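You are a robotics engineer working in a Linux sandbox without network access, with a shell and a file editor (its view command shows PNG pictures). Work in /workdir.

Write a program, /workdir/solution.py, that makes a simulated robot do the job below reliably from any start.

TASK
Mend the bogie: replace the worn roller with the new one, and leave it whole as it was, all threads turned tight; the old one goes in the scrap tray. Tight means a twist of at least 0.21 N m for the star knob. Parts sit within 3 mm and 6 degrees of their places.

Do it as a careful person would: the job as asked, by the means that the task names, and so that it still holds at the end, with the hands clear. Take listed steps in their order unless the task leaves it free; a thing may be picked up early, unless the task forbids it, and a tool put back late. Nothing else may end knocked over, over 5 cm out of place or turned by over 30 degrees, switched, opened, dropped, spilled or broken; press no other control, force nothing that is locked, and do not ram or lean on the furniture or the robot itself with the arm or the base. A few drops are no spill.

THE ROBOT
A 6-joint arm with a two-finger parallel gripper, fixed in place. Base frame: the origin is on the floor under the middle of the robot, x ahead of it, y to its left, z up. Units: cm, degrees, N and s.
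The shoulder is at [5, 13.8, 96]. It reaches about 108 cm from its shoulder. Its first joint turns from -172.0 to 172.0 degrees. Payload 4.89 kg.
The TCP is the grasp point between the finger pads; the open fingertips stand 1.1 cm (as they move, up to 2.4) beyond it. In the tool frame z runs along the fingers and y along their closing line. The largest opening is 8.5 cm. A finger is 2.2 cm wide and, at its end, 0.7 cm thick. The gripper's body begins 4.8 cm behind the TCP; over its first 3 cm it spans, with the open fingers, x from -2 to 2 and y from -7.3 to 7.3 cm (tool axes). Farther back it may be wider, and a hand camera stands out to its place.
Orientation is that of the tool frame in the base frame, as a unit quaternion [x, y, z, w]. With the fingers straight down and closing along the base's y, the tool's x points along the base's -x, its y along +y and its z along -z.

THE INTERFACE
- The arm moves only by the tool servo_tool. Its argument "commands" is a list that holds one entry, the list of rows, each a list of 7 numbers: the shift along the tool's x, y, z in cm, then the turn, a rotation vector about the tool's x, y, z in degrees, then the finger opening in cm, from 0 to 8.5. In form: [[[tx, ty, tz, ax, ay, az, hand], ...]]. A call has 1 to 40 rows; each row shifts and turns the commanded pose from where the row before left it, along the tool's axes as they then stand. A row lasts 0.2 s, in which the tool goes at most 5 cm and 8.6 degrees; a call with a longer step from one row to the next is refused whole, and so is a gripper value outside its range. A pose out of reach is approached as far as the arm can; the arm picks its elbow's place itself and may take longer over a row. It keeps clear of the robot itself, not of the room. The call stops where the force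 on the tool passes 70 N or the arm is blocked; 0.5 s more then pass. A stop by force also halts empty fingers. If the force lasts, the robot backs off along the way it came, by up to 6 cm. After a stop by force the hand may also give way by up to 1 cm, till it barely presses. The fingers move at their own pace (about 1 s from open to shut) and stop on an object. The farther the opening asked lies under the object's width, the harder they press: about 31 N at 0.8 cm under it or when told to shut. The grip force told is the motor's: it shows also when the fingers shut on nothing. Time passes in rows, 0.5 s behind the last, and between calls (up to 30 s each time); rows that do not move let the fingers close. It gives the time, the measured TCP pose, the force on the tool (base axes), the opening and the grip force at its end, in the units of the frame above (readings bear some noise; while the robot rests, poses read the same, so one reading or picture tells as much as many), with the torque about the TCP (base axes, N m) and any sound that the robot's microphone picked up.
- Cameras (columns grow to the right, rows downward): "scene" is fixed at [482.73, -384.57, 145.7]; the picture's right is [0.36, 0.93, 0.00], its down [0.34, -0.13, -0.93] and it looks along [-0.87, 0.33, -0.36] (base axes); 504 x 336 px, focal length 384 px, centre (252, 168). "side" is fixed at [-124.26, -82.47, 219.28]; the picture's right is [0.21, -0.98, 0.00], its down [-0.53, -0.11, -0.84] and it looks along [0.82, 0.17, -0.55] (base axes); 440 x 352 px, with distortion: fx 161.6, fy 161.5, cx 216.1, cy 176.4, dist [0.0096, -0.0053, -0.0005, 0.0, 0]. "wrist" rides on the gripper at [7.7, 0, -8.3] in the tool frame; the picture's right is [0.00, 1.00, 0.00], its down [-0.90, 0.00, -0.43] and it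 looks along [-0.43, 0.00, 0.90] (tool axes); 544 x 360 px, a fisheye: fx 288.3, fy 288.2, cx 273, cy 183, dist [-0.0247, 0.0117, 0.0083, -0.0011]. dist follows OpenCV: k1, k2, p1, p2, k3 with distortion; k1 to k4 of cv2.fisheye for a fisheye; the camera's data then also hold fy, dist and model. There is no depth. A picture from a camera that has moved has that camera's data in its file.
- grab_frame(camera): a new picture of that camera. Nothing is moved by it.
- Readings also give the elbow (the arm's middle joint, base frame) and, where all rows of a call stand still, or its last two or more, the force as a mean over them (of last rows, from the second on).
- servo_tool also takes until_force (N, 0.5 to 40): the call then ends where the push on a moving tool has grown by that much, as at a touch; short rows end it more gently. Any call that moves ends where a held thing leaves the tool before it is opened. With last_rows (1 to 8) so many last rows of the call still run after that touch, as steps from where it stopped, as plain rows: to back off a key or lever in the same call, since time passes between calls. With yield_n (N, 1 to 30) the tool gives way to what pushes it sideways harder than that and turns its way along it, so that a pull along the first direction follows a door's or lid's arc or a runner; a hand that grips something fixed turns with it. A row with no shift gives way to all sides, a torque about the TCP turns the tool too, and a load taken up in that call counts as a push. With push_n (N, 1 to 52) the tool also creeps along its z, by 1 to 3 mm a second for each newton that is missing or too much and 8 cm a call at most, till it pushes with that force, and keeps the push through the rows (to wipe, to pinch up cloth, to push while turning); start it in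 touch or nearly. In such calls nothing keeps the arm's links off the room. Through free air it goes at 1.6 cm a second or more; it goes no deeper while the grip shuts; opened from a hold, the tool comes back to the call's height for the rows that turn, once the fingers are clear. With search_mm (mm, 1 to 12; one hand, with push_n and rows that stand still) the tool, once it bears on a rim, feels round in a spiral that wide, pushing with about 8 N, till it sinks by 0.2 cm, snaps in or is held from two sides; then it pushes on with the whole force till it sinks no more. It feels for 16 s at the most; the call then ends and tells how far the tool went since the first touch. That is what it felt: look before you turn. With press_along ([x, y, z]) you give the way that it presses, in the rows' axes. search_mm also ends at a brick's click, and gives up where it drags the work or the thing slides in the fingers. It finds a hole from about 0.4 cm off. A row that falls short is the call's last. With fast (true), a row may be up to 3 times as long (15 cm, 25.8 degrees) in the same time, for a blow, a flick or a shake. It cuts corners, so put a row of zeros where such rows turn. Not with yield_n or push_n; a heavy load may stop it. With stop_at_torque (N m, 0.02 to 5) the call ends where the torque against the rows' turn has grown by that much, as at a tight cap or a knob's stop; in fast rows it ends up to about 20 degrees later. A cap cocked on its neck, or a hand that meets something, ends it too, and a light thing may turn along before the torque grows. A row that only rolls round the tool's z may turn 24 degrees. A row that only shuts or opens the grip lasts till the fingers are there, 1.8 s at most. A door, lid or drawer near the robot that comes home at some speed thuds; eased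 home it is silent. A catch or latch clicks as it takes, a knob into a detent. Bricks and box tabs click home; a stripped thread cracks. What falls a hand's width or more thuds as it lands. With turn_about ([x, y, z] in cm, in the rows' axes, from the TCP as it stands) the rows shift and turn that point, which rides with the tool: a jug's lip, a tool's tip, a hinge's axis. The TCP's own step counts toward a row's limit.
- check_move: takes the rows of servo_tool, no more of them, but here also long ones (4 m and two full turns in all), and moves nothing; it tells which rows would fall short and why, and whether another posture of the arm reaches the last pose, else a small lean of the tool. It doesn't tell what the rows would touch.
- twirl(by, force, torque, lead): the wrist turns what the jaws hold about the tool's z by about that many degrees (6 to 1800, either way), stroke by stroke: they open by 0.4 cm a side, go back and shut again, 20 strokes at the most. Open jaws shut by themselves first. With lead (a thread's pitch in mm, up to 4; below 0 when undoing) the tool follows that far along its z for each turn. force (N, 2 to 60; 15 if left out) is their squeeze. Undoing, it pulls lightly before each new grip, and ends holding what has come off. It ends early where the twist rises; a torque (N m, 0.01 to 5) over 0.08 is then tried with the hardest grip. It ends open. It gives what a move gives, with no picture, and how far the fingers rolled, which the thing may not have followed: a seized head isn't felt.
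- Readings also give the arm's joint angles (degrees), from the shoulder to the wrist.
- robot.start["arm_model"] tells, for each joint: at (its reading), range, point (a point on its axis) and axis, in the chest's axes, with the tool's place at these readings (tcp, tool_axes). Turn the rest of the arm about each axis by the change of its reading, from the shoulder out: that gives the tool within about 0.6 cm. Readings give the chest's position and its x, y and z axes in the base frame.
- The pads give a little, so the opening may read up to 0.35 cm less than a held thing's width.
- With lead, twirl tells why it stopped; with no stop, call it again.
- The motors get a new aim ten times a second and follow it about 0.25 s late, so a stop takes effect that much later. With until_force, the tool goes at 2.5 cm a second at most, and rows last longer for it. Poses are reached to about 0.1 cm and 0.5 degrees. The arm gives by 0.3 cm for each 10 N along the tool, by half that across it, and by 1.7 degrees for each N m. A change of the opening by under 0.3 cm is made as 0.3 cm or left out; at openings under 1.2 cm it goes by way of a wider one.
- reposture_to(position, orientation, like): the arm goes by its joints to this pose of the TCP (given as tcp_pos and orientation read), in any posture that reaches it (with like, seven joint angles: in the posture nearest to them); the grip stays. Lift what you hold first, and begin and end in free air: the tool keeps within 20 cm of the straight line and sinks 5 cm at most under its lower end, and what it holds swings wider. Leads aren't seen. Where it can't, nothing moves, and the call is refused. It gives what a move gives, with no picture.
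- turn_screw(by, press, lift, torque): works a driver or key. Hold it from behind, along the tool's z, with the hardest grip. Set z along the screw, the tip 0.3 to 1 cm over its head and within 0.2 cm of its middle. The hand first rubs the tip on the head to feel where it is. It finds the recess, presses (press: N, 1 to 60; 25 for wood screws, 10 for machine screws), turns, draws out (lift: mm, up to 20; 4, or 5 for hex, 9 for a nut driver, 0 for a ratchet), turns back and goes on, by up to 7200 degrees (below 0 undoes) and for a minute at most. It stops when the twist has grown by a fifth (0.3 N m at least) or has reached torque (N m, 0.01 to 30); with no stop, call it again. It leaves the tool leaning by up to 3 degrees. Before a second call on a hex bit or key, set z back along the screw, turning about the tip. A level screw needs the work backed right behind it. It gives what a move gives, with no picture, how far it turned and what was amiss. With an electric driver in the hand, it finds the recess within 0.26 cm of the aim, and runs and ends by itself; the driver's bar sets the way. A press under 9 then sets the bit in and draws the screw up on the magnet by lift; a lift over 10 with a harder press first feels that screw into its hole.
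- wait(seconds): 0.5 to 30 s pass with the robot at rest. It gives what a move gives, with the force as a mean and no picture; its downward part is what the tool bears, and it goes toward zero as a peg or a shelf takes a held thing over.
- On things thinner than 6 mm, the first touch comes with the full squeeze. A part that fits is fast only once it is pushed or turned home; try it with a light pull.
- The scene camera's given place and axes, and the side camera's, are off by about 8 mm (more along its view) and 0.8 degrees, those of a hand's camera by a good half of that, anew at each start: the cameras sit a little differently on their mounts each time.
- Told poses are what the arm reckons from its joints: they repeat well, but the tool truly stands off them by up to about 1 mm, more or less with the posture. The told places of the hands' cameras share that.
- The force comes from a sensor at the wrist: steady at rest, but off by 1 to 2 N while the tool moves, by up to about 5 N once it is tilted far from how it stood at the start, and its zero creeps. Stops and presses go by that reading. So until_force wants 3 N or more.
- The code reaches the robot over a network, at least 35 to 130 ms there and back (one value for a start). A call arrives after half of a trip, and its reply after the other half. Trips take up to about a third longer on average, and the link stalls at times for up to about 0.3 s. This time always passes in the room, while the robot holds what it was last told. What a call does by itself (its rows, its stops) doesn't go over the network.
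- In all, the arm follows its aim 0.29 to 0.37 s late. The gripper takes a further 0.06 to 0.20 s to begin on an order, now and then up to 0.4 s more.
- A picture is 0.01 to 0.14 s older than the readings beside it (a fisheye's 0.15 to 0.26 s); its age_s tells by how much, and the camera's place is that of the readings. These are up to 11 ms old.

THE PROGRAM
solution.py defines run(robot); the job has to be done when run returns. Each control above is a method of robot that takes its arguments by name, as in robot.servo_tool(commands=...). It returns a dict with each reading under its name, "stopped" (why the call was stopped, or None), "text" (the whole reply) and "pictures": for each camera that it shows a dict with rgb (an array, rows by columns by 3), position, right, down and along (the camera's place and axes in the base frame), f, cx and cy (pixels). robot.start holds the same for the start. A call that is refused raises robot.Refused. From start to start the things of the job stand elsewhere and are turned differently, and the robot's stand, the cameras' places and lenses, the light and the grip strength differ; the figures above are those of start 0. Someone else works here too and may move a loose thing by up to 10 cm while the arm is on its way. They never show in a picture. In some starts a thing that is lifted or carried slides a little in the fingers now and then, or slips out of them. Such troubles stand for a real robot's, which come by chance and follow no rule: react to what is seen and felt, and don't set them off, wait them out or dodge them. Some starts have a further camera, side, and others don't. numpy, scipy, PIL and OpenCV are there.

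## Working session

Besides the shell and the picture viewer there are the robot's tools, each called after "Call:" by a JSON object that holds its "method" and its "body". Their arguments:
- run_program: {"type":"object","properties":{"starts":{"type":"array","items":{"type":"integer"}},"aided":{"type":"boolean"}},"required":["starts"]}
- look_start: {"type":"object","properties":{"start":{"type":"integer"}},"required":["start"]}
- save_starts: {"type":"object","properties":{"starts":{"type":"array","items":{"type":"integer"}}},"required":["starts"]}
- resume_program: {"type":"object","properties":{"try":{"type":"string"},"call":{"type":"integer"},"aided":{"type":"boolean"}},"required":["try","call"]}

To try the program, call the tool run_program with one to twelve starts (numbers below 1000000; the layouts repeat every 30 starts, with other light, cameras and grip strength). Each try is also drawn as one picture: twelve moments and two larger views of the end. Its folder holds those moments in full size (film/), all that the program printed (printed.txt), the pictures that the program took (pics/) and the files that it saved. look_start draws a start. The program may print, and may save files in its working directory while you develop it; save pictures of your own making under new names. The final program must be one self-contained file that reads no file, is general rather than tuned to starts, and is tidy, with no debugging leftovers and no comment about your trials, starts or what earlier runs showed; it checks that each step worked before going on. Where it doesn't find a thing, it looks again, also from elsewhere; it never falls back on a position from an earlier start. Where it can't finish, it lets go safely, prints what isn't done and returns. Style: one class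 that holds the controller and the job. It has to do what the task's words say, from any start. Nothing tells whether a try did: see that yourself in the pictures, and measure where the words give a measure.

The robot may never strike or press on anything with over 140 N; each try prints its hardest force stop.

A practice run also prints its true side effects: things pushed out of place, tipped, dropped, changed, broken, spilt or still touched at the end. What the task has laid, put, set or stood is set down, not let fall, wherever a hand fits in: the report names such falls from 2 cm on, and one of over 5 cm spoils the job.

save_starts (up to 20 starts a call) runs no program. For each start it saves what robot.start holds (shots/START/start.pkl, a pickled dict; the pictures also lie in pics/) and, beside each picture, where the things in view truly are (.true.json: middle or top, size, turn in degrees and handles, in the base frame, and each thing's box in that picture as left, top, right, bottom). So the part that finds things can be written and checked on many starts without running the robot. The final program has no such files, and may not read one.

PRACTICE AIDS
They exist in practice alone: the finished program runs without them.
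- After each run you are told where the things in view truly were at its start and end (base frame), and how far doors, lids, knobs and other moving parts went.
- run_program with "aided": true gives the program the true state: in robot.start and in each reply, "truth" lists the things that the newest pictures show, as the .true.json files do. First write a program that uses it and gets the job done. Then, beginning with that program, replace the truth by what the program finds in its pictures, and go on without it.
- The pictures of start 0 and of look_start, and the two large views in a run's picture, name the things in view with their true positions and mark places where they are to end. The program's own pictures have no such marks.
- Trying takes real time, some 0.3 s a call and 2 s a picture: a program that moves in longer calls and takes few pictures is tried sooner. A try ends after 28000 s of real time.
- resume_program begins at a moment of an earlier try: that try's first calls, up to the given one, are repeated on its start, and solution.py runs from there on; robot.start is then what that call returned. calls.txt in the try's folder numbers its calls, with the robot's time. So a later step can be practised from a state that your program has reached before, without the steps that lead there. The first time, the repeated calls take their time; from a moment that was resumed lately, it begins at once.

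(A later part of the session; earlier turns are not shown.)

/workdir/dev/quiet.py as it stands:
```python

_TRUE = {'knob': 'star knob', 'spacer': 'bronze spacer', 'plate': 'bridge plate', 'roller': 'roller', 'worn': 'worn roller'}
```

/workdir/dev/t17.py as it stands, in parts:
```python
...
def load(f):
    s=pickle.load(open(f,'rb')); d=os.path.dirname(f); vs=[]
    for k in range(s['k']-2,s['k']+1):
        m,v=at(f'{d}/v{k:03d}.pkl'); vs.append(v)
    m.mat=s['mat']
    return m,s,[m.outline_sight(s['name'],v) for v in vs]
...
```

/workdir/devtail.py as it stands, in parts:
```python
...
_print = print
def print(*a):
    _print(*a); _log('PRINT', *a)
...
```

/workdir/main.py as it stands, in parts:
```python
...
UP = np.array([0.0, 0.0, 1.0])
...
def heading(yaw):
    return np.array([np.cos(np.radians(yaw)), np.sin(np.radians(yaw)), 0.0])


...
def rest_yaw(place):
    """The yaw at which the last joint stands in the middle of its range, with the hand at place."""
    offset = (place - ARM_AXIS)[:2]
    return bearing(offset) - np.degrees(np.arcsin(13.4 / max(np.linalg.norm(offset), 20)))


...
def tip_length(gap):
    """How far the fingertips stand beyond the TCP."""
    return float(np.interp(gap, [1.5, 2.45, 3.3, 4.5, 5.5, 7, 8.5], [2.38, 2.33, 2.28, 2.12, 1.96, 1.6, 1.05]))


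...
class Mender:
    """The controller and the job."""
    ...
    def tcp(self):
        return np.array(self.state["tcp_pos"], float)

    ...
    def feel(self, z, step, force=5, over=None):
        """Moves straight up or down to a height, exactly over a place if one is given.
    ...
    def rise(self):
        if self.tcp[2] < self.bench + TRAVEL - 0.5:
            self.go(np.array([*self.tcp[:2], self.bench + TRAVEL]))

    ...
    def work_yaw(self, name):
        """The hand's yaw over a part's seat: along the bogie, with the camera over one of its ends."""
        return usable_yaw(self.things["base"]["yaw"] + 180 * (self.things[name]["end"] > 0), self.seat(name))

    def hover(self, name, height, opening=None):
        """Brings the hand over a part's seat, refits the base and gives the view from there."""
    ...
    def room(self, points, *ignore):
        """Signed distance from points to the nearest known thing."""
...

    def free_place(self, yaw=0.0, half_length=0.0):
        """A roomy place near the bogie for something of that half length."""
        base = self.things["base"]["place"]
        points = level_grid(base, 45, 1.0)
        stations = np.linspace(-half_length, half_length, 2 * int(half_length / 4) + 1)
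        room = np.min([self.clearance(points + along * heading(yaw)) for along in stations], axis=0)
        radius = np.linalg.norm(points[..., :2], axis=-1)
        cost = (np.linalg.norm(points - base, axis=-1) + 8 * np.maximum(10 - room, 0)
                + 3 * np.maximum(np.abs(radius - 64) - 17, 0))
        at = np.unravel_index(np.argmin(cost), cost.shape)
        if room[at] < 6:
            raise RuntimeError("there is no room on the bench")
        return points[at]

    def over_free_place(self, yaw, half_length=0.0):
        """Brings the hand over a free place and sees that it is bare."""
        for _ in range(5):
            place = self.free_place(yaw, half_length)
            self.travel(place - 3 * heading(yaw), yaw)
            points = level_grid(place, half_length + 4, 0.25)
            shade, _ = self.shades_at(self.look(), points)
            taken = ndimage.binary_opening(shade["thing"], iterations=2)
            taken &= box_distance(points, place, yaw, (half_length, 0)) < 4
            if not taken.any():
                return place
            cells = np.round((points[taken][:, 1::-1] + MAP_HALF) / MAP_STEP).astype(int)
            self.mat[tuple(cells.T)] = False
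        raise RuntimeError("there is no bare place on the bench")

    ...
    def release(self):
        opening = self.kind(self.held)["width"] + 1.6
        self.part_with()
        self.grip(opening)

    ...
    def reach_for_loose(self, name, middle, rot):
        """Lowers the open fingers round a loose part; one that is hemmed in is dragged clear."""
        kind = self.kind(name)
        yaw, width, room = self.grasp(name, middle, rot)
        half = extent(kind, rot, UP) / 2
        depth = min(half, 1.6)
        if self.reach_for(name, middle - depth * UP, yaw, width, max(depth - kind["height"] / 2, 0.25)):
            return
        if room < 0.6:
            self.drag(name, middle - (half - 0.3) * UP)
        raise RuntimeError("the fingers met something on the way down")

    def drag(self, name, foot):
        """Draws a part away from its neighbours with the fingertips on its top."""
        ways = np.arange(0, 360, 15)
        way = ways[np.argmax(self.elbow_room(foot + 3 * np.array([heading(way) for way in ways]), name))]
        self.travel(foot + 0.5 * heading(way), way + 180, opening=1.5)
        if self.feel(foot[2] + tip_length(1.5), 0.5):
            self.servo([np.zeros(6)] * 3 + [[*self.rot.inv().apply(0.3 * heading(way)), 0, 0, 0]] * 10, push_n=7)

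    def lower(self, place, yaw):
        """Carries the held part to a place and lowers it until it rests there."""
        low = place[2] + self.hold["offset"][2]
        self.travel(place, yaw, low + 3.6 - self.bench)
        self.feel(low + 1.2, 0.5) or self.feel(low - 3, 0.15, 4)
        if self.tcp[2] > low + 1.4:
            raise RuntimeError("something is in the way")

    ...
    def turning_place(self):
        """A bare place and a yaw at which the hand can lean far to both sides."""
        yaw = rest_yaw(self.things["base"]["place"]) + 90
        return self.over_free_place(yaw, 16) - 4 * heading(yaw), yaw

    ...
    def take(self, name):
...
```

```bash
cd /workdir && python3 - <<'EOF'
s = open('main.py').read()
def rep(a, b, n=1):
    global s
    assert s.count(a) == n, (s.count(a), a)
    s = s.replace(a, b)
rep('''    def free_place(self, yaw=0.0, half_length=0.0):
        """A roomy place near the bogie for something of that half length."""''', '''    def free_place(self, yaw, half_length):
        """A roomy place near the bogie for something of that half length. Gives the room there and the place."""''')
rep('''        if room[at] < 6:
            raise RuntimeError("there is no room on the bench")
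        return points[at]
''', '''        return room[at], points[at]
''')
rep('''            place = self.free_place(yaw, half_length)
''', '''            room, place = self.free_place(yaw, half_length)
            if room < 6:
                break
''')
rep('''        yaw = rest_yaw(self.things["base"]["place"]) + 90
        return self.over_free_place(yaw, 16)''', '''        yaws = rest_yaw(self.things["base"]["place"]) + np.array([90, 70, 110, 50])
        yaw = max(yaws, key=lambda yaw: min(self.free_place(yaw, 16)[0], 8))
        return self.over_free_place(yaw, 16)''')
open('main.py', 'w').write(s)
EOF
cat > dev/t23.py <<'EOF'
import sys, pickle, numpy as np
sys.path.insert(0, '/workdir')
import main as M
class R: start = {}
M.Mender.over_free_place = lambda s, yaw, h: (s.__dict__.update(r=s.free_place(yaw, h)[0]), s.free_place(yaw, h)[1])[1]
for lay, st in sorted(pickle.load(open('dev/crowded.pkl', 'rb')).items()):
    m = M.Mender(R); m.__dict__.update(st); out = []
    for k in range(2):
        p, yaw = m.turning_place()
        out.append('%4.1f %3.0f/%3.0f' % (m.r, yaw - M.rest_yaw(m.things['base']['place']), yaw - M.rest_yaw(p)))
        m.things['first knob'].update(place=p, mounted=False)
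    print('%2d' % lay, *out, end=' | ' if lay % 4 != 3 else '\n')
EOF
python3 dev/t23.py; echo; awk 'length > 120 {print FILENAME": "FNR": "length}' main.py; sed -n '/def free_place/,/def touch_bench/p' main.py
```

```text
 0 10.3  90/ 84 10.5  90/ 63 |  1 10.0  90/ 78 10.4  90/127 |  2 10.3  90/ 88 10.5  90/ 76 |  3  9.3  90/ 66 10.3  90/ 60
 4 10.7  90/ 49  8.8  90/ 51 |  5  9.6  90/129  9.6  90/ 51 |  6 10.1  90/ 70 10.1  90/118 |  7 10.1  90/ 52  6.2  90/106
 8 10.0  90/124  8.8  90/ 77 |  9  9.9  90/ 75 10.1  90/ 55 | 10  9.4  90/ 92 10.4  90/ 70 | 11 10.4  90/ 62  8.5  90/ 59
12 10.0  90/ 50  9.4  90/ 55 | 13  9.9  90/ 68  9.1  90/103 | 14  9.8  90/ 51  8.7  90/ 64 | 15  8.2  90/ 85 10.2  90/115
16 10.0  90/ 83 10.2  90/ 93 | 17  9.9  90/ 59  9.9  90/ 59 | 18 10.1  90/ 53  9.5  70/ 23 | 19  9.7  90/ 81 10.4  90/ 62
20 10.2  90/ 57  8.7  70/ 39 | 21  9.6  90/ 60  9.5 110/116 | 22 10.1  90/ 92  9.9  90/ 68 | 23  9.7  90/ 50  9.3  90/ 51
25 10.3  90/ 71  9.7  90/ 95 | 28  9.8  90/ 82 10.1  90/ 62 | 29  9.9  90/127  8.5  90/121 | 
    def free_place(self, yaw, half_length):
        """A roomy place near the bogie for something of that half length. Gives the room there and the place."""
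        base = self.things["base"]["place"]
        points = level_grid(base, 45, 1.0)
        stations = np.linspace(-half_length, half_length, 2 * int(half_length / 4) + 1)
        room = np.min([self.clearance(points + along * heading(yaw)) for along in stations], axis=0)
        radius = np.linalg.norm(points[..., :2], axis=-1)
        cost = (np.linalg.norm(points - base, axis=-1) + 8 * np.maximum(10 - room, 0)
                + 3 * np.maximum(np.abs(radius - 64) - 17, 0))
        at = np.unravel_index(np.argmin(cost), cost.shape)
        return room[at], points[at]

    def over_free_place(self, yaw, half_length=0.0):
        """Brings the hand over a free place and sees that it is bare."""
        for _ in range(5):
            room, place = self.free_place(yaw, half_length)
            if room < 6:
                break
            self.travel(place - 3 * heading(yaw), yaw)
            points = level_grid(place, half_length + 4, 0.25)
            shade, _ = self.shades_at(self.look(), points)
            taken = ndimage.binary_opening(shade["thing"], iterations=2)
            taken &= box_distance(points, place, yaw, (half_length, 0)) < 4
            if not taken.any():
                return place
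            cells = np.round((points[taken][:, 1::-1] + MAP_HALF) / MAP_STEP).astype(int)
            self.mat[tuple(cells.T)] = False
        raise RuntimeError("there is no bare place on the bench")

    def touch_bench(self):
```

```bash
cd /workdir && python3 - <<'EOF'
s = open('main.py').read()
def rep(a, b, n=1):
    global s
    assert s.count(a) == n, (s.count(a), a)
    s = s.replace(a, b)
rep('''            self.drag(name, middle - (half - 0.3) * UP)
''', '''            self.drag(name, middle - (half - 0.3) * UP, middle[2] + half)
''')
rep('''    def drag(self, name, foot):
        """Draws a part away from its neighbours with the fingertips on its top."""''', '''    def drag(self, name, foot, top):
        """Draws a part away from its neighbours with the fingertips on its top, unless something covers it."""''')
rep('''        if self.feel(foot[2] + tip_length(1.5), 0.5):
''', '''        if self.feel(foot[2] + tip_length(1.5), 0.5) and self.tcp[2] < top + tip_length(1.5) + 1:
''')
open('main.py', 'w').write(s)
EOF
cat > dev/hide.py <<'EOF'


# development only: hides a knob on the base before the plate goes on
_put_on = Mender.put_on
def put_on(self, name):
    if name == 'plate' and not getattr(self, 'hid', 0):
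        knob = 'first knob' if self.robot.start['tcp_pos'][0] * 100 % 2 < 1 else 'second knob'
        was = dict(self.things[knob]); base = self.things['base']
        self.take(knob); self.hover('plate', 14)
        self.lower(base['place'] + 1.2 * UP + 1.0 * heading(base['yaw'] + 90), self.work_yaw('plate')); self.release(); self.rise()
        self.things[knob].update(was); self.hid = 1; _print('   hid', knob, self.robot.n)
    return _put_on(self, name)
Mender.put_on = put_on
EOF
cp main.py dev/main_v7.py; cat main.py devtail.py dev/quiet.py dev/collect.py dev/hide.py > solution.py; python3 -c "import ast;ast.parse(open('/workdir/solution.py').read())"
```

```text
(no output)
```

Call:
{"method": "run_program", "body": {"starts": [118,121,124], "aided": true}}

```text
start 118: the program ran to its end; ended at 2598 s after 1082 calls; force stops 0; side effects: none; picture: runs/041_start118/film.png
truly, at the start (base frame, cm): bogie base middle [38.3, 58.4, 78.1], turned 34.0 degrees; roller middle [34.4, 55.8, 77.8], turned 34.0 degrees; roller middle [9.0, 70.1, 75.5], turned 157.0 degrees; bridge plate middle [38.3, 58.4, 80.9], turned 34.0 degrees; star knob middle [34.4, 55.8, 82.1], turned 34.0 degrees; star knob middle [42.1, 60.9, 82.1], turned 34.0 degrees; worn roller middle [42.1, 60.9, 77.8], turned 34.0 degrees; scrap top [65.0, 57.2, 74.4], turned 3.0 degrees
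truly, at the end (base frame, cm): bogie base middle [38.2, 58.2, 78.1], turned 34.0 degrees; roller middle [34.4, 55.6, 77.8], turned 34.0 degrees; roller middle [42.1, 60.8, 77.8], turned -30.0 degrees; bridge plate middle [38.3, 58.2, 80.9], turned 33.0 degrees; star knob middle [34.4, 55.6, 82.1], turned -73.0 degrees; star knob middle [42.1, 60.7, 82.1], turned -147.0 degrees; worn roller middle [64.8, 56.9, 75.9], turned -90.0 degrees; scrap top [65.0, 57.2, 74.4], turned 3.0 degrees; leaflet middle [40.7, 85.5, 87.3], turned 11.0 degrees; scrap tray middle [65.0, 57.2, 75.6], turned 3.0 degrees
   hid first knob 162
   s67 0.29 e28.0 t66/0 z1.9
first knob: the fingers did not close on it
   s86 0.25 e42.1 t72/0 z1.9
first knob: the fingers did not close on it
   s105 0.25 e41.5 t72/0 z1.9
first knob: the fingers did not close on it
   s124 0.25 e42.0 t72/0 z1.9
first knob: the fingers did not close on it
   s143 0.25 e41.6 t73/0 z1.9
first knob: the fingers did not close on it
   s162 0.25 e41.9 t70/0 z1.9
first knob: the fingers did not close on it
   s181 0.28 e28.3 t66/0 z1.9
first knob: the fingers did not close on it
   s200 0.29 e28.0 t66/0 z1.9
first knob: the fingers did not close on it
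   s220 0.28 e30.0 t64/0 z1.9
first knob: the fingers did not close on it
   s240 0.24 e42.2 t74/0 z1.9
first knob: the fingers did not close on it
   s260 0.25 e43.1 t76/0 z1.9
first knob: the fingers did not close on it
   s280 0.29 e29.8 t64/0 z1.9
first knob: the fingers did not close on it
   s300 0.29 e28.9 t64/0 z1.9
first knob: the fingers did not close on it
   s320 0.24 e42.0 t74/0 z1.9
first knob: the fingers did not close on it
   s340 0.24 e42.0 t67/0 z1.9
first knob: the fingers did not close on it
   s360 0.29 e27.7 t66/0 z1.9
first knob: the fingers did not close on it
   s379 0.52 e0.2 t2/0 z1.9
   rescue 980
   s383 0.67 e0.2 t1/0 z0.7
The bogie is mended.
sim 2597.7 real 4976

start 121: the program ran to its end; ended at 2769 s after 1154 calls; force stops 0; side effects: none; picture: runs/041_start121/film.png
truly, at the start (base frame, cm): bogie base middle [26.2, 65.7, 78.1], turned 1.0 degrees; bronze spacer middle [21.6, 65.6, 79.8], turned 1.0 degrees; roller middle [21.6, 65.6, 77.8], turned 1.0 degrees; bronze spacer middle [30.8, 65.8, 79.8], turned 1.0 degrees; roller middle [18.0, 55.2, 75.5], turned 91.0 degrees; bridge plate middle [26.2, 65.7, 80.9], turned 1.0 degrees; star knob middle [30.8, 65.8, 82.1], turned 1.0 degrees; worn roller middle [30.8, 65.8, 77.8], turned 1.0 degrees; scrap top [65.0, 62.2, 74.4], turned 3.0 degrees
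truly, at the end (base frame, cm): bogie base middle [26.1, 65.5, 78.1], turned 1.0 degrees; roller middle [21.5, 65.5, 77.8], turned 1.0 degrees; roller middle [30.7, 65.6, 77.8], turned -160.0 degrees; bridge plate middle [26.1, 65.5, 80.9], turned 1.0 degrees; star knob middle [21.5, 65.5, 82.1], turned 105.0 degrees; star knob middle [30.7, 65.6, 82.1], turned -98.0 degrees; leaflet middle [33.9, 87.2, 87.3], turned 0.0 degrees
first knob: it slipped out of the fingers
new roller: it slipped out of the fingers
   hid first knob 185
   s76 0.30 e1.0 t67/0 z2.0
first knob: the fingers did not close on it
   s95 0.30 e1.1 t65/0 z2.0
first knob: the fingers did not close on it
   s117 0.30 e2.8 t73/0 z2.0
first knob: the fingers did not close on it
   s136 0.32 e1.1 t65/0 z2.0
first knob: the fingers did not close on it
   s155 0.32 e1.2 t65/0 z2.0
first knob: the fingers did not close on it
   s174 0.32 e1.1 t66/0 z2.0
first knob: the fingers did not close on it
   s193 0.31 e1.1 t64/0 z2.0
first knob: the fingers did not close on it
   s212 0.35 e1.1 t66/0 z2.0
first knob: the fingers did not close on it
   s232 0.30 e1.1 t65/0 z2.0
first knob: the fingers did not close on it
   s252 0.33 e1.1 t65/0 z2.0
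first knob: the fingers did not close on it
   s272 0.33 e1.0 t64/0 z2.0
first knob: the fingers did not close on it
   s292 0.34 e1.1 t64/0 z2.0
first knob: the fingers did not close on it
   s312 0.31 e1.1 t65/0 z2.0
first knob: the fingers did not close on it
   s335 0.32 e1.1 t69/0 z2.0
first knob: the fingers did not close on it
   s358 0.31 e1.2 t66/0 z2.0
first knob: the fingers did not close on it
   s381 0.30 e1.1 t63/0 z2.0
first knob: the fingers did not close on it
   s409 0.50 e0.1 t1/0 z2.0
   rescue 1051
   s413 0.79 e0.1 t1/0 z0.8
The bogie is mended.
sim 2769.2 real 5508

start 124: the program ran to its end; ended at 2554 s after 1090 calls; force stops 0; side effects: none; picture: runs/041_start124/film.png
truly, at the start (base frame, cm): bogie base middle [33.6, 44.1, 78.1], turned -29.0 degrees; roller middle [29.6, 46.3, 77.8], turned -29.0 degrees; roller middle [19.5, 60.5, 75.5], turned -134.0 degrees; bridge plate middle [33.6, 44.1, 80.9], turned -29.0 degrees; star knob middle [29.6, 46.3, 82.1], turned -29.0 degrees; star knob middle [37.6, 41.8, 82.1], turned -29.0 degrees; worn roller middle [37.6, 41.8, 77.8], turned -29.0 degrees; scrap top [60.0, 57.2, 74.4], turned 3.0 degrees; scrap tray middle [60.0, 57.2, 75.6], turned 3.0 degrees
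truly, at the end (base frame, cm): bogie base middle [33.5, 44.1, 78.1], turned -29.0 degrees; roller middle [29.5, 46.4, 77.8], turned -29.0 degrees; roller middle [37.6, 41.9, 77.8], turned -27.0 degrees; bridge plate middle [33.5, 44.1, 80.9], turned -29.0 degrees; star knob middle [29.5, 46.4, 82.1], turned -87.0 degrees; star knob middle [37.6, 41.9, 82.1], turned 144.0 degrees; worn roller middle [60.1, 56.9, 75.9], turned -90.0 degrees; scrap top [60.0, 57.2, 74.4], turned 3.0 degrees; scrap tray middle [60.0, 57.2, 75.6], turned 3.0 degrees; leaflet middle [26.5, 86.4, 87.3], turned 8.0 degrees
second knob: it slipped out of the fingers
spacer: the fingers did not close on it
   s42 0.83 e0.1 t1/0 z0.4
   hid second knob 189
   s76 0.29 e26.8 t90/0 z1.9
second knob: the fingers did not close on it
   s95 0.25 e27.4 t64/0 z1.9
second knob: the fingers did not close on it
   s114 0.26 e27.7 t63/0 z1.9
second knob: the fingers did not close on it
   s133 0.27 e28.4 t89/0 z1.9
second knob: the fingers did not close on it
   s152 0.29 e28.3 t90/0 z1.9
second knob: the fingers did not close on it
   s171 0.25 e27.2 t74/0 z1.9
second knob: the fingers did not close on it
   s190 0.25 e28.5 t87/0 z1.9
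second knob: the fingers did not close on it
   s209 0.25 e27.7 t63/0 z1.9
second knob: the fingers did not close on it
   s229 0.26 e27.5 t63/0 z1.9
second knob: the fingers did not close on it
   s249 0.26 e28.2 t87/0 z1.9
second knob: the fingers did not close on it
   s269 0.29 e28.4 t90/0 z1.9
second knob: the fingers did not close on it
   s289 0.25 e27.7 t64/0 z1.9
second knob: the fingers did not close on it
   s309 0.26 e27.5 t63/0 z1.9
second knob: the fingers did not close on it
   s329 0.28 e28.3 t83/0 z1.9
second knob: the fingers did not close on it
   s349 0.27 e28.3 t84/0 z1.9
second knob: the fingers did not close on it
   s369 0.24 e27.3 t65/0 z1.9
second knob: the fingers did not close on it
   s402 0.49 e0.2 t1/0 z1.9
   rescue 988
   s406 0.79 e0.1 t1/0 z0.7
The bogie is mended.
sim 2554.1 real 4955
```

```bash
cd /workdir && cp main.py solution.py && diff main.py dev/main_v7.py && wc -l solution.py && python3 -c "import ast;ast.parse(open('solution.py').read())" && ls
```

```text
1293 solution.py
data
dev
devtail.py
ev.sh
lg.sh
lib2.py
lib_explore.py
main.py
mont.py
pics
res.sh
runs
shots
solution.py
start0
summ.py
zoom.py
```

```bash
cd /workdir && sed -n 1,420p main.py
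```

```text
"""Replaces the worn roller of the bogie, guided by the wrist camera and the force sensor.

Lengths are in cm and angles in degrees. A part's place is the middle of its underside. A yaw is a
heading over the bench; the hand's yaw is the heading along which its camera looks.
"""
import cv2
import numpy as np
from scipy import ndimage
from scipy.optimize import least_squares
from scipy.spatial.transform import Rotation as Rot

UP = np.array([0.0, 0.0, 1.0])
MAT_RGB = np.array([80, 100, 78], np.float32)
BENCH_GUESS = 74.0        # refined by touch
ARM_AXIS = np.array([6.0, 0.0, 0.0])
REACH = 100.0
TRAVEL = 15.0             # height of the TCP over the bench for moving about and looking
CARRY = 9.9               # height of a held part's underside at which it clears the bogie
POST_X, STUD_TOP = 4.6, 8.2
LEAD, THREAD = 0.125, 0.8           # pitch of the knobs' thread, and the length of it that is engaged
WRIST_END = 165.0         # the last joint is used from minus this to plus this
STROKE = LEAD * WRIST_END / 180     # how far a knob travels in one stroke of the wrist
TWIST_AIM, TWIST_LEAST = 0.31, 0.25
MAP_HALF, MAP_STEP = 110.0, 0.5

# Colour keys of edges: weights on (inside - outside). ANY takes any contrast.
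ANY, LIGHT, DARK = (0, 0, 0), (1 / 3, 1 / 3, 1 / 3), (-1 / 3, -1 / 3, -1 / 3)
WHITE, STEEL, BRASS = (0.5, 0, 0.5), (0, 0.3, 0.7), (0.7, 0.3, -0.6)


def best_of(finds):
    """The one of several finds that has the highest score, which comes first in each."""
    return max(finds, key=lambda find: find[0])


def heading(yaw):
    return np.array([np.cos(np.radians(yaw)), np.sin(np.radians(yaw)), 0.0])


def bearing(vector):
    return np.degrees(np.arctan2(vector[1], vector[0]))


def wrap(angle, period=360):
    return (angle + period / 2) % period - period / 2


def spin(yaw):
    return Rot.from_euler("z", yaw, degrees=True)


def fingers_down(yaw):
    return spin(yaw) * Rot.from_quat([0, 1, 0, 0])


def upright_reach(z):
    """How far from its axis the arm reaches at a height with the fingers straight down."""
    return np.interp(z, [80, 86, 98, 110], [90.5, 89.5, 87, 81.5])


def reachable(place):
    """The nearest place at the same height that the arm reaches while it keeps off the robot's body."""
    offset = place * [1, 1, 0] - ARM_AXIS
    radius = np.linalg.norm(offset)
    least = np.interp(place[2], [82, 89, 93, 102, 110], [28, 32, 35, 39, 40])
    return place + offset / radius * (np.clip(radius, least, upright_reach(place[2]) + 9) - radius)


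def reaching_lean(place):
    """The outward lean of the tool that a far place calls for."""
    offset = place * [1, 1, 0] - ARM_AXIS
    excess = np.linalg.norm(offset) - upright_reach(place[2])
    return np.cross(offset, UP) / np.linalg.norm(offset) * np.clip(2.5 * excess, 0, 25)


def rest_yaw(place):
    """The yaw at which the last joint stands in the middle of its range, with the hand at place."""
    offset = (place - ARM_AXIS)[:2]
    return bearing(offset) - np.degrees(np.arcsin(13.4 / max(np.linalg.norm(offset), 20)))


def usable_yaw(yaw, place):
    rest = rest_yaw(place)
    return rest + np.clip(wrap(yaw - rest), -WRIST_END, WRIST_END)


def tip_length(gap):
    """How far the fingertips stand beyond the TCP."""
    return float(np.interp(gap, [1.5, 2.45, 3.3, 4.5, 5.5, 7, 8.5], [2.38, 2.33, 2.28, 2.12, 1.96, 1.6, 1.05]))


def box(xs, ys, zs):
    return np.array([[x, y, z] for x in xs for y in ys for z in zs], float)


def box_distance(points, place, yaw, half_size):
    """Signed distance over the bench from points to a rectangle."""
    offset = points[..., :2] - place[:2]
    beyond = np.abs(offset @ np.array([heading(yaw)[:2], heading(yaw + 90)[:2]]).T) - half_size
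    return np.linalg.norm(np.maximum(beyond, 0), axis=-1) + np.minimum(beyond.max(axis=-1), 0)


def level_grid(centre, half, step):
    """Points of a level square; x grows along the columns and y along the rows."""
    ticks = step * np.arange(-round(half / step), round(half / step) + 1)
    x, y = np.meshgrid(ticks, ticks)
    return centre + np.stack([x, y, 0 * x], axis=-1)


def ring(radius, z, count, colour=ANY, wall=0, centre=(0, 0)):
    """Edge samples round a circle: point, outward normal, colour key and wall rule.

    A sample with wall 1 counts only where its wall faces the camera, one with -1 where it faces away."""
    out = np.array([heading(angle) for angle in np.arange(count) * 360 / count])
    return np.hstack([radius * out + [*centre, z], out, np.tile([*colour, wall], (count, 1))])


def frame(length, width, z, step, colour=ANY, wall=0):
    """Edge samples round a rectangle, laid out as in ring."""
    rows = []
    for side in (-1, 1):
        rows += [[x, side * width / 2, z, 0, side, 0, *colour, wall]
                 for x in np.linspace(0.4 - length / 2, length / 2 - 0.4, int(length / step))]
        rows += [[side * length / 2, y, z, side, 0, 0, *colour, wall]
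                 for y in np.linspace(0.4 - width / 2, width / 2 - 0.4, int(1.5 * width / step))]
    return np.array(rows)


def drum(radius, bottom, top, centre=(0, 0)):
    return np.vstack([ring(radius, z, 16, centre=centre)[:, :3] for z in (bottom, top)])


def hand_solids(gap):
    """Convex pieces of the gripper, in the tool frame."""
    tip, half = tip_length(gap), gap / 2
    solids = [box((-2.2, 2.2), (-4, 4), (-8, -6.6))]
    for side in (-1, 1):
        solids.append(box((-1.2, 1.2), side * np.array([half, half + 1]), (tip + 0.1, tip - 4)))
        solids.append(np.vstack([box((-1.5, 1.5), side * np.array([half + 0.4, half + 3.2]), (tip - 4,)),
                                 box((-2, 2), side * np.array([0.8, 7]), (-7.5,))]))
    return solids


def hand_points(gap):
    """Points spread through the gripper and its camera, in the tool frame."""
    corners = np.reshape([*hand_solids(gap), box((3, 10), (-2.5, 2.5), (-10, -6.3))], (-1, 2, 2, 2, 3))
    mix = np.array([[1 - share, share] for share in np.linspace(0, 1, 4)])
    return np.einsum("ai,bj,ck,sijkd->sabcd", mix, mix, mix, corners).reshape(-1, 3)


def solid(kind, place, rot):
    """Corners of a convex solid that covers a part."""
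    (length, width), top = kind["core"], kind["height"] + 0.1
    return place + rot.apply(box((-length - 0.3, length + 0.3), (-width - 0.2, width + 0.2), (-0.4, top)) if length
                             else drum(kind["radius"] + 0.2, -0.4, top))


def lies_on_side(rot):
    return np.abs(rot.apply(UP)[..., 2]) < 0.45


def extent(kind, rot, directions):
    """A part's size along unit directions."""
    local = np.abs(rot.inv().apply(directions))
    across = local[..., :2] @ kind["core"] + kind["radius"] * np.hypot(*local.T[:2])
    return 2 * across + kind["height"] * local[..., 2]


# What the things are like. Seen from above, each is a core rectangle (half sizes) grown by a radius.
#   bands: the shades seen between two distances from the core, at the height of the top
#   edges: samples of the edges that a fit uses
#   rim:   the shade along the outline
#   body:  radius of the outline and height of a hub under it, where the thing isn't a plain drum
#   width: size between the fingers
#   seat:  height of the underside over the bench when mounted
#   grip:  height of the fingertips over the underside
#   tilt:  how far it may seem to have turned in the fingers and still be fitted
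BEARING = np.vstack([ring(0.86, 3, 32, LIGHT), ring(1.29, 3, 40, DARK), ring(1.64, 3, 48, STEEL)])
KINDS = {
    "base": dict(height=1.2, core=(10, 3.8), radius=0,
                 bands=[("white", -1.2, -0.2), ("thing", -9, -0.2), ("tinted", -9, -1.5),
                        ("mat", 0.7, 2), ("mat", 2, 4)],
                 edges=np.vstack([frame(20, 7.6, 1.2, 1, WHITE, -1)] + [
                     ring(0.41, 1.2, 16, DARK, centre=(x, y)) for x in (-8.7, 8.7) for y in (-2.4, 2.4)])),
    "tray": dict(height=3.2, core=(8, 6), radius=0,
                 bands=[("red", -9, -0.2), ("red", -1.2, -0.2), ("mat", 0.5, 3)]),
    "post": dict(height=7.0, core=(0, 0), radius=0.5, seat=1.2),
    "knob": dict(height=1.6, core=(0, 0), radius=1.65, width=3.3, seat=7.3, grip=0.35, tilt=6, rim="knob",
                 bands=[("brass", 0.5, 0.85), ("dark", 1.05, 1.4), ("mat", 2.5, 3.2)],
                 edges=ring(0.915, 1.6, 48, BRASS), body=(1.48, 0.4)),
    "plate": dict(height=0.8, core=(7, 1.8), radius=0, width=3.6, seat=6.5, grip=0.15, tilt=2.5, rim="grey",
                  bands=[("grey", -9, -0.1), ("grey", -0.5, -0.1), ("mat", 0.4, 1.4)],
                  edges=np.vstack([frame(14, 3.6, 0.8, 0.5, wall=-1), frame(14, 3.6, 0, 0.5, wall=1)] + [
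                      ring(0.52, 0.8, 32, centre=(x, 0)) for x in (-POST_X, POST_X)])),
    "spacer": dict(height=1.1, core=(0, 0), radius=1.2, width=2.4, seat=5.3, grip=0.17, tilt=6, rim="amber",
                   bands=[("brass", 0.7, 0.95), ("brass", 0.95, 1.15), ("mat", 1.4, 1.9)],
                   edges=np.vstack([ring(1.19, 1.1, 48), ring(1.19, 0, 48, wall=1), ring(0.66, 1.1, 32)])),
    "roller": dict(height=3.0, core=(0, 0), radius=2.75, width=5.5, seat=2.3, grip=0.5, tilt=3, rim="amber",
                   bands=[("warm", 1.9, 2.5), ("grey", 0, 1.5), ("mat", 4, 5)], edges=BEARING),
    "worn": dict(height=3.0, core=(0, 0), radius=2.75, width=5.5, seat=2.3, grip=0.5, rim="amber",
                 bands=[("brown", 1.9, 2.5), ("grey", 0, 1.5)], edges=BEARING),
}
POSTS = {"first post": -1, "second post": 1}
MAP = level_grid(np.zeros(3), MAP_HALF, MAP_STEP)
KNOB_DISCS = np.vstack([ring(0.915, 8.9, 32, BRASS, centre=(x, 0)) for x in (-POST_X, POST_X)])
STACK = [box((-7.2, 7.2), (-2, 2), (6.4, 7.4))] + [
    drum(*size, centre=(x, 0)) for x in (-POST_X, POST_X) for size in ((2.95, 2.1, 5.5), (1.85, 7.3, 9))]


def balance(rgb):
    """Scales the colours so that the green mat always looks the same."""
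    rgb = rgb.astype(np.float32)
    pixels = rgb[::4, ::4].reshape(-1, 3)
    r, g, b = pixels.T
    mat = (g > 1.08 * r) & (g > 1.08 * b) & (g > 30)
    return rgb * (MAT_RGB / np.median(pixels[mat], axis=0)) if mat.sum() > 200 else rgb


def shades(rgb):
    r, g, b = np.moveaxis(rgb + 1, -1, 0)
    mat = (g > 1.12 * r) & (g > 1.12 * b) & (g > 25)
    amber = ~mat & (g - b > 0.25 * (r - b)) & (b < 0.8 * r)
    return {"mat": mat, "thing": ~mat, "amber": amber,
            "grey": ~mat & (b > 0.6 * r),
            "tinted": ndimage.maximum_filter(~mat & ((b < 0.6 * r) | (g < 80)), 5),
            "white": ~mat & (b > 0.75 * r) & (g > 115),
            "dark": ~mat & (b > 0.6 * r) & (r < 110),
            "knob": ~mat & (r < 80) | amber & (g > 0.62 * r) & (b < 0.6 * g),
            "red": (g < 0.75 * r) & (g - b < 0.25 * (r - b)) & (r > 70),
            "warm": amber & (g < 0.96 * r) & (r > 100),
            "orange": (g < 0.86 * r) & (b < 0.82 * g) & (g > 0.4 * r) & (r > 115),
            "brass": (g < 0.97 * r) & (g > 0.5 * r) & (b < 0.66 * g) & (r > 60) | ~mat & (g > 140) & (r > b),
            "brown": (g < 0.86 * r) & (g > 0.55 * r) & (b < 0.9 * g) & (r < 135)}


def project(view, points, mount):
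    """Pixels of points in a fisheye view; mount corrects the camera's told place and axes."""
    axes = np.stack([view["right"], view["down"], view["along"]], axis=1)
    q = ((points - view["position"]) @ axes - mount[:3]) @ Rot.from_rotvec(mount[3:]).as_matrix()
    radius = np.hypot(q[..., 0], q[..., 1]) + 1e-9
    angle = np.arctan2(radius, q[..., 2])
    scale = angle * np.polyval([*view["dist"][::-1], 1], np.minimum(angle, 1.5) ** 2) / radius
    return np.stack([view["cx"] + view["f"] * scale * q[..., 0],
                     view["cy"] + view["fy"] * scale * q[..., 1]], axis=-1)


def sample(image, uv):
    uv = uv.astype(np.float32)
    return cv2.remap(image, uv[..., 0], uv[..., 1], cv2.INTER_LINEAR)


def shadow(view, solids, mount):
    """Mask of the pixels that convex solids cover, and of the picture's border."""
    mask = np.ones(view["rgb"].shape[:2], np.uint8)
    mask[5:-5, 5:-5] = 0
    for corners in solids:
        cv2.fillConvexPoly(mask, cv2.convexHull(np.round(project(view, corners, mount)).astype(np.int32)), 1)
    return mask


def visible(hidden, uv):
    height, width = hidden.shape
    return hidden[np.clip(uv[..., 1], 0, height - 1).astype(int), np.clip(uv[..., 0], 0, width - 1).astype(int)] == 0


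def match(view, edges, hidden, place, rot, mount, span):
    """Pairs the visible edge samples with edges in the picture, up to span pixels away.

    Gives the paired samples, the pixels found, their normals and the count of visible samples."""
    points, out = place + rot.apply(edges[:, :3]), rot.apply(edges[:, 3:6])
    uv = project(view, points, mount)
    tangent = project(view, points + 0.02 * np.cross(rot.apply(UP), out), mount) - uv
    normal = tangent[:, ::-1] * [1, -1] / np.linalg.norm(tangent, axis=1, keepdims=True)
    normal *= np.sign(np.sum(normal * (project(view, points + 0.02 * out, mount) - uv), axis=1))[:, None]
    seen = visible(hidden, uv) & (edges[:, 9] * np.sum(out * (view["position"] - points), axis=1) >= 0)
    edges, uv, normal = edges[seen], uv[seen], normal[seen]
    if not seen.any():
        return edges[:, :3], uv, normal, 0
    steps = np.arange(-1.5 * span - 3, 1.5 * span + 3.1, 0.5)
    lines = uv[:, None] + steps[:, None] * normal[:, None]
    sideways = normal[:, None, ::-1] * [1, -1]
    profile = sum(sample(view["rgb"], lines + k * sideways) for k in (-0.8, 0, 0.8)) / 3
    drop = -2 * ndimage.gaussian_filter1d(profile, 1.4, axis=1, order=1, mode="nearest")
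    key = edges[:, None, 6:9]
    strength = np.where(key.any(axis=2), np.maximum(np.sum(drop * key, axis=2), 0),
                        np.linalg.norm(drop, axis=2) / np.sqrt(3))
    rows = np.arange(len(uv))
    shifts = level_grid(np.zeros(3), span, 0.5).reshape(-1, 3)[:, :2]
    index = np.round((shifts @ normal.T - steps[0]) * 2).astype(int)
    merit = strength / (strength.max(axis=1, keepdims=True) + 6)
    best = index[np.argmax(merit[rows, index].mean(axis=1) - 0.002 * np.hypot(*shifts.T))]
    near = np.abs(np.arange(len(steps)) - best[:, None]) <= 4
    peak = np.clip(np.argmax(strength * near, axis=1), 1, len(steps) - 2)
    left, top, right = (strength[rows, peak + k] for k in (-1, 0, 1))
    good = (top > 3) & (top >= left) & (top >= right)
    offset = steps[peak] + 0.25 * (right - left) / np.maximum(2 * top - left - right, 1e-6)
    return edges[good, :3], (uv + offset[:, None] * normal)[good], normal[good], len(uv)


def fit(sights, place, rot, slack, mount, mount_slack=(0,) * 6, span=6):
    """Fits a thing's pose, and the camera's mount if that is given slack, to its edges.

    sights holds (view, edge samples, hidden pixels). slack says how far the thing may shift and turn
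    along its own axes. Gives place, turn, mount and the share of the visible samples that fit."""
    scale = np.concatenate([slack, mount_slack])
    free = scale > 0

    def unpack(values):
        change = np.zeros(12)
        change[free] = values * scale[free]
        return place + rot.apply(change[:3]), rot * Rot.from_rotvec(change[3:6], degrees=True), mount + change[6:]

    def misfit(values):
        at, turn, camera = unpack(values)
        return np.concatenate([np.sum((project(sight[0], at + turn.apply(local), camera) - uv) * normal, axis=1)
                               for sight, (local, uv, normal, _) in zip(sights, pairs) if len(local)])

    def cost(values):
        error = misfit(values)
        return np.concatenate([np.sign(error) * np.sqrt(np.log1p((error / soft) ** 2)), values])

    values = np.zeros(free.sum())
    for reach, soft in ((span, 3.0), (3, 1.0), (1, 0.6)):
        pairs = [match(*sight, *unpack(values), reach) for sight in sights]
        if sum(len(pair[0]) for pair in pairs) < 12:
            return place, rot, mount, 0.0
        values = least_squares(cost, values, method="lm", xtol=1e-4, ftol=1e-4).x
    return *unpack(values), np.sum(np.abs(misfit(values)) < 1) / sum(pair[3] for pair in pairs)


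def outline_score(sights, kind, middles, rots, mount, probe):
    """How well a part's outline parts its shade from the surroundings, for each of many poses.

    sights holds (view, image of the shade, hidden pixels); probe is how far to either side it is tested."""
    (length, width), half = kind["core"], kind["height"] / 2
    radius, hub = kind.get("body", (kind["radius"], 0))
    rim = np.vstack([frame(2 * length, 2 * width, z, 1.7) if length else ring(radius, z, 16)
                     for z in (hub - half, half)])
    axes = np.swapaxes(rots.as_matrix(), 1, 2)
    points, wall, face = middles[:, None] + rim[:, :3] @ axes, rim[:, 3:6] @ axes, np.sign(rim[:, :3]) * UP @ axes
    total = count = 0
    for view, shade, hidden in sights:
        to_camera = view["position"] - points
        to_wall, to_face = (np.sum(normal * to_camera, axis=-1, keepdims=True) for normal in (wall, face))
        out = (wall * np.abs(to_face) + face * np.abs(to_wall)) / np.hypot(to_wall, to_face)
        inner, outer = (project(view, points + side * probe * out, mount) for side in (-1, 1))
        seen = (to_wall * to_face < 0)[..., 0] & visible(hidden, inner) & visible(hidden, outer)
        total = total + np.sum(seen * (sample(shade, inner) - sample(shade, outer)), axis=1)
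        count = count + seen.sum(axis=1)
    return total / np.maximum(count, 0.3 * len(rim) * len(sights))


class Mender:
    """The controller and the job."""

    def __init__(self, robot):
        self.robot = robot
        self.state = robot.start
        self.opening = 8.5
        self.mount = np.zeros(6)
        self.bench = BENCH_GUESS
        self.mat = None      # map of the bare bench
        self.things = {}     # name: kind, place, yaw and, for the bogie's parts, post and whether mounted
        self.held = None     # name of the part in the fingers
        self.hold = None     # how it lies there
        self.done = {}       # name: the step that was last completed with that part

    # ---- Readings ----

    @property
    def tcp(self):
        return np.array(self.state["tcp_pos"], float)

    @property
    def rot(self):
        return Rot.from_quat(self.state["orientation"])

    @property
    def yaw(self):
        """The hand's yaw, counted on through the range of the last joint."""
        joints = self.state["joint angles"]
        rough = joints[0] - joints[-1]
        return rough + wrap(bearing(self.rot.apply([0, 1, 0])) - 90 - rough)

    @property
    def lean(self):
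        return (self.rot * fingers_down(self.yaw).inv()).as_rotvec(degrees=True)

    # ---- Moving ----

    def servo(self, rows, opening=None, **options):
        """Runs rows of shift and turn, after setting the fingers. Gives why it stopped, if it did."""
        if opening is not None and opening != self.opening:
            self.opening = opening
            rows = [np.zeros(6), *rows]
        commands = [[[*map(float, row), float(self.opening)] for row in rows]]
        self.state = self.robot.servo_tool(commands=commands, **options)
        if self.held and self.state["gripper_force"] < 5:
            self.part_with()
            raise RuntimeError("it slipped out of the fingers")
        return self.state["stopped"]

    def grip(self, opening):
        self.opening = opening
        self.servo([np.zeros(6)])

    def go(self, place, yaw=None, lean=None, opening=None, still=0, level=0.0):
        """Moves through free air: up to a level if it is lower, across, and down to the place."""
        yaw = self.yaw if yaw is None else yaw
        start, end = (np.array([*point[:2], max(point[2], level)]) for point in (self.tcp, place))
        stops = [[*self.tcp, self.yaw, *self.lean], [*start, self.yaw, *self.lean]]
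        stops += [[*point, yaw, *(reaching_lean(point) if lean is None else lean)] for point in (end, place)]
        rows, at, rot = [], self.tcp, self.rot
        for first, last in zip(stops, stops[1:]):
            change = np.abs(np.subtract(last, first))
            count = int(np.ceil(max(np.linalg.norm(change[:3]) / 5, change[3:].sum() / 24)))
            if rows and count:
                rows.append(np.zeros(6))
            for pose in np.linspace(first, last, count + 1)[1:]:
                to, then = reachable(pose[:3]), Rot.from_rotvec(pose[4:], degrees=True) * fingers_down(pose[3])
```

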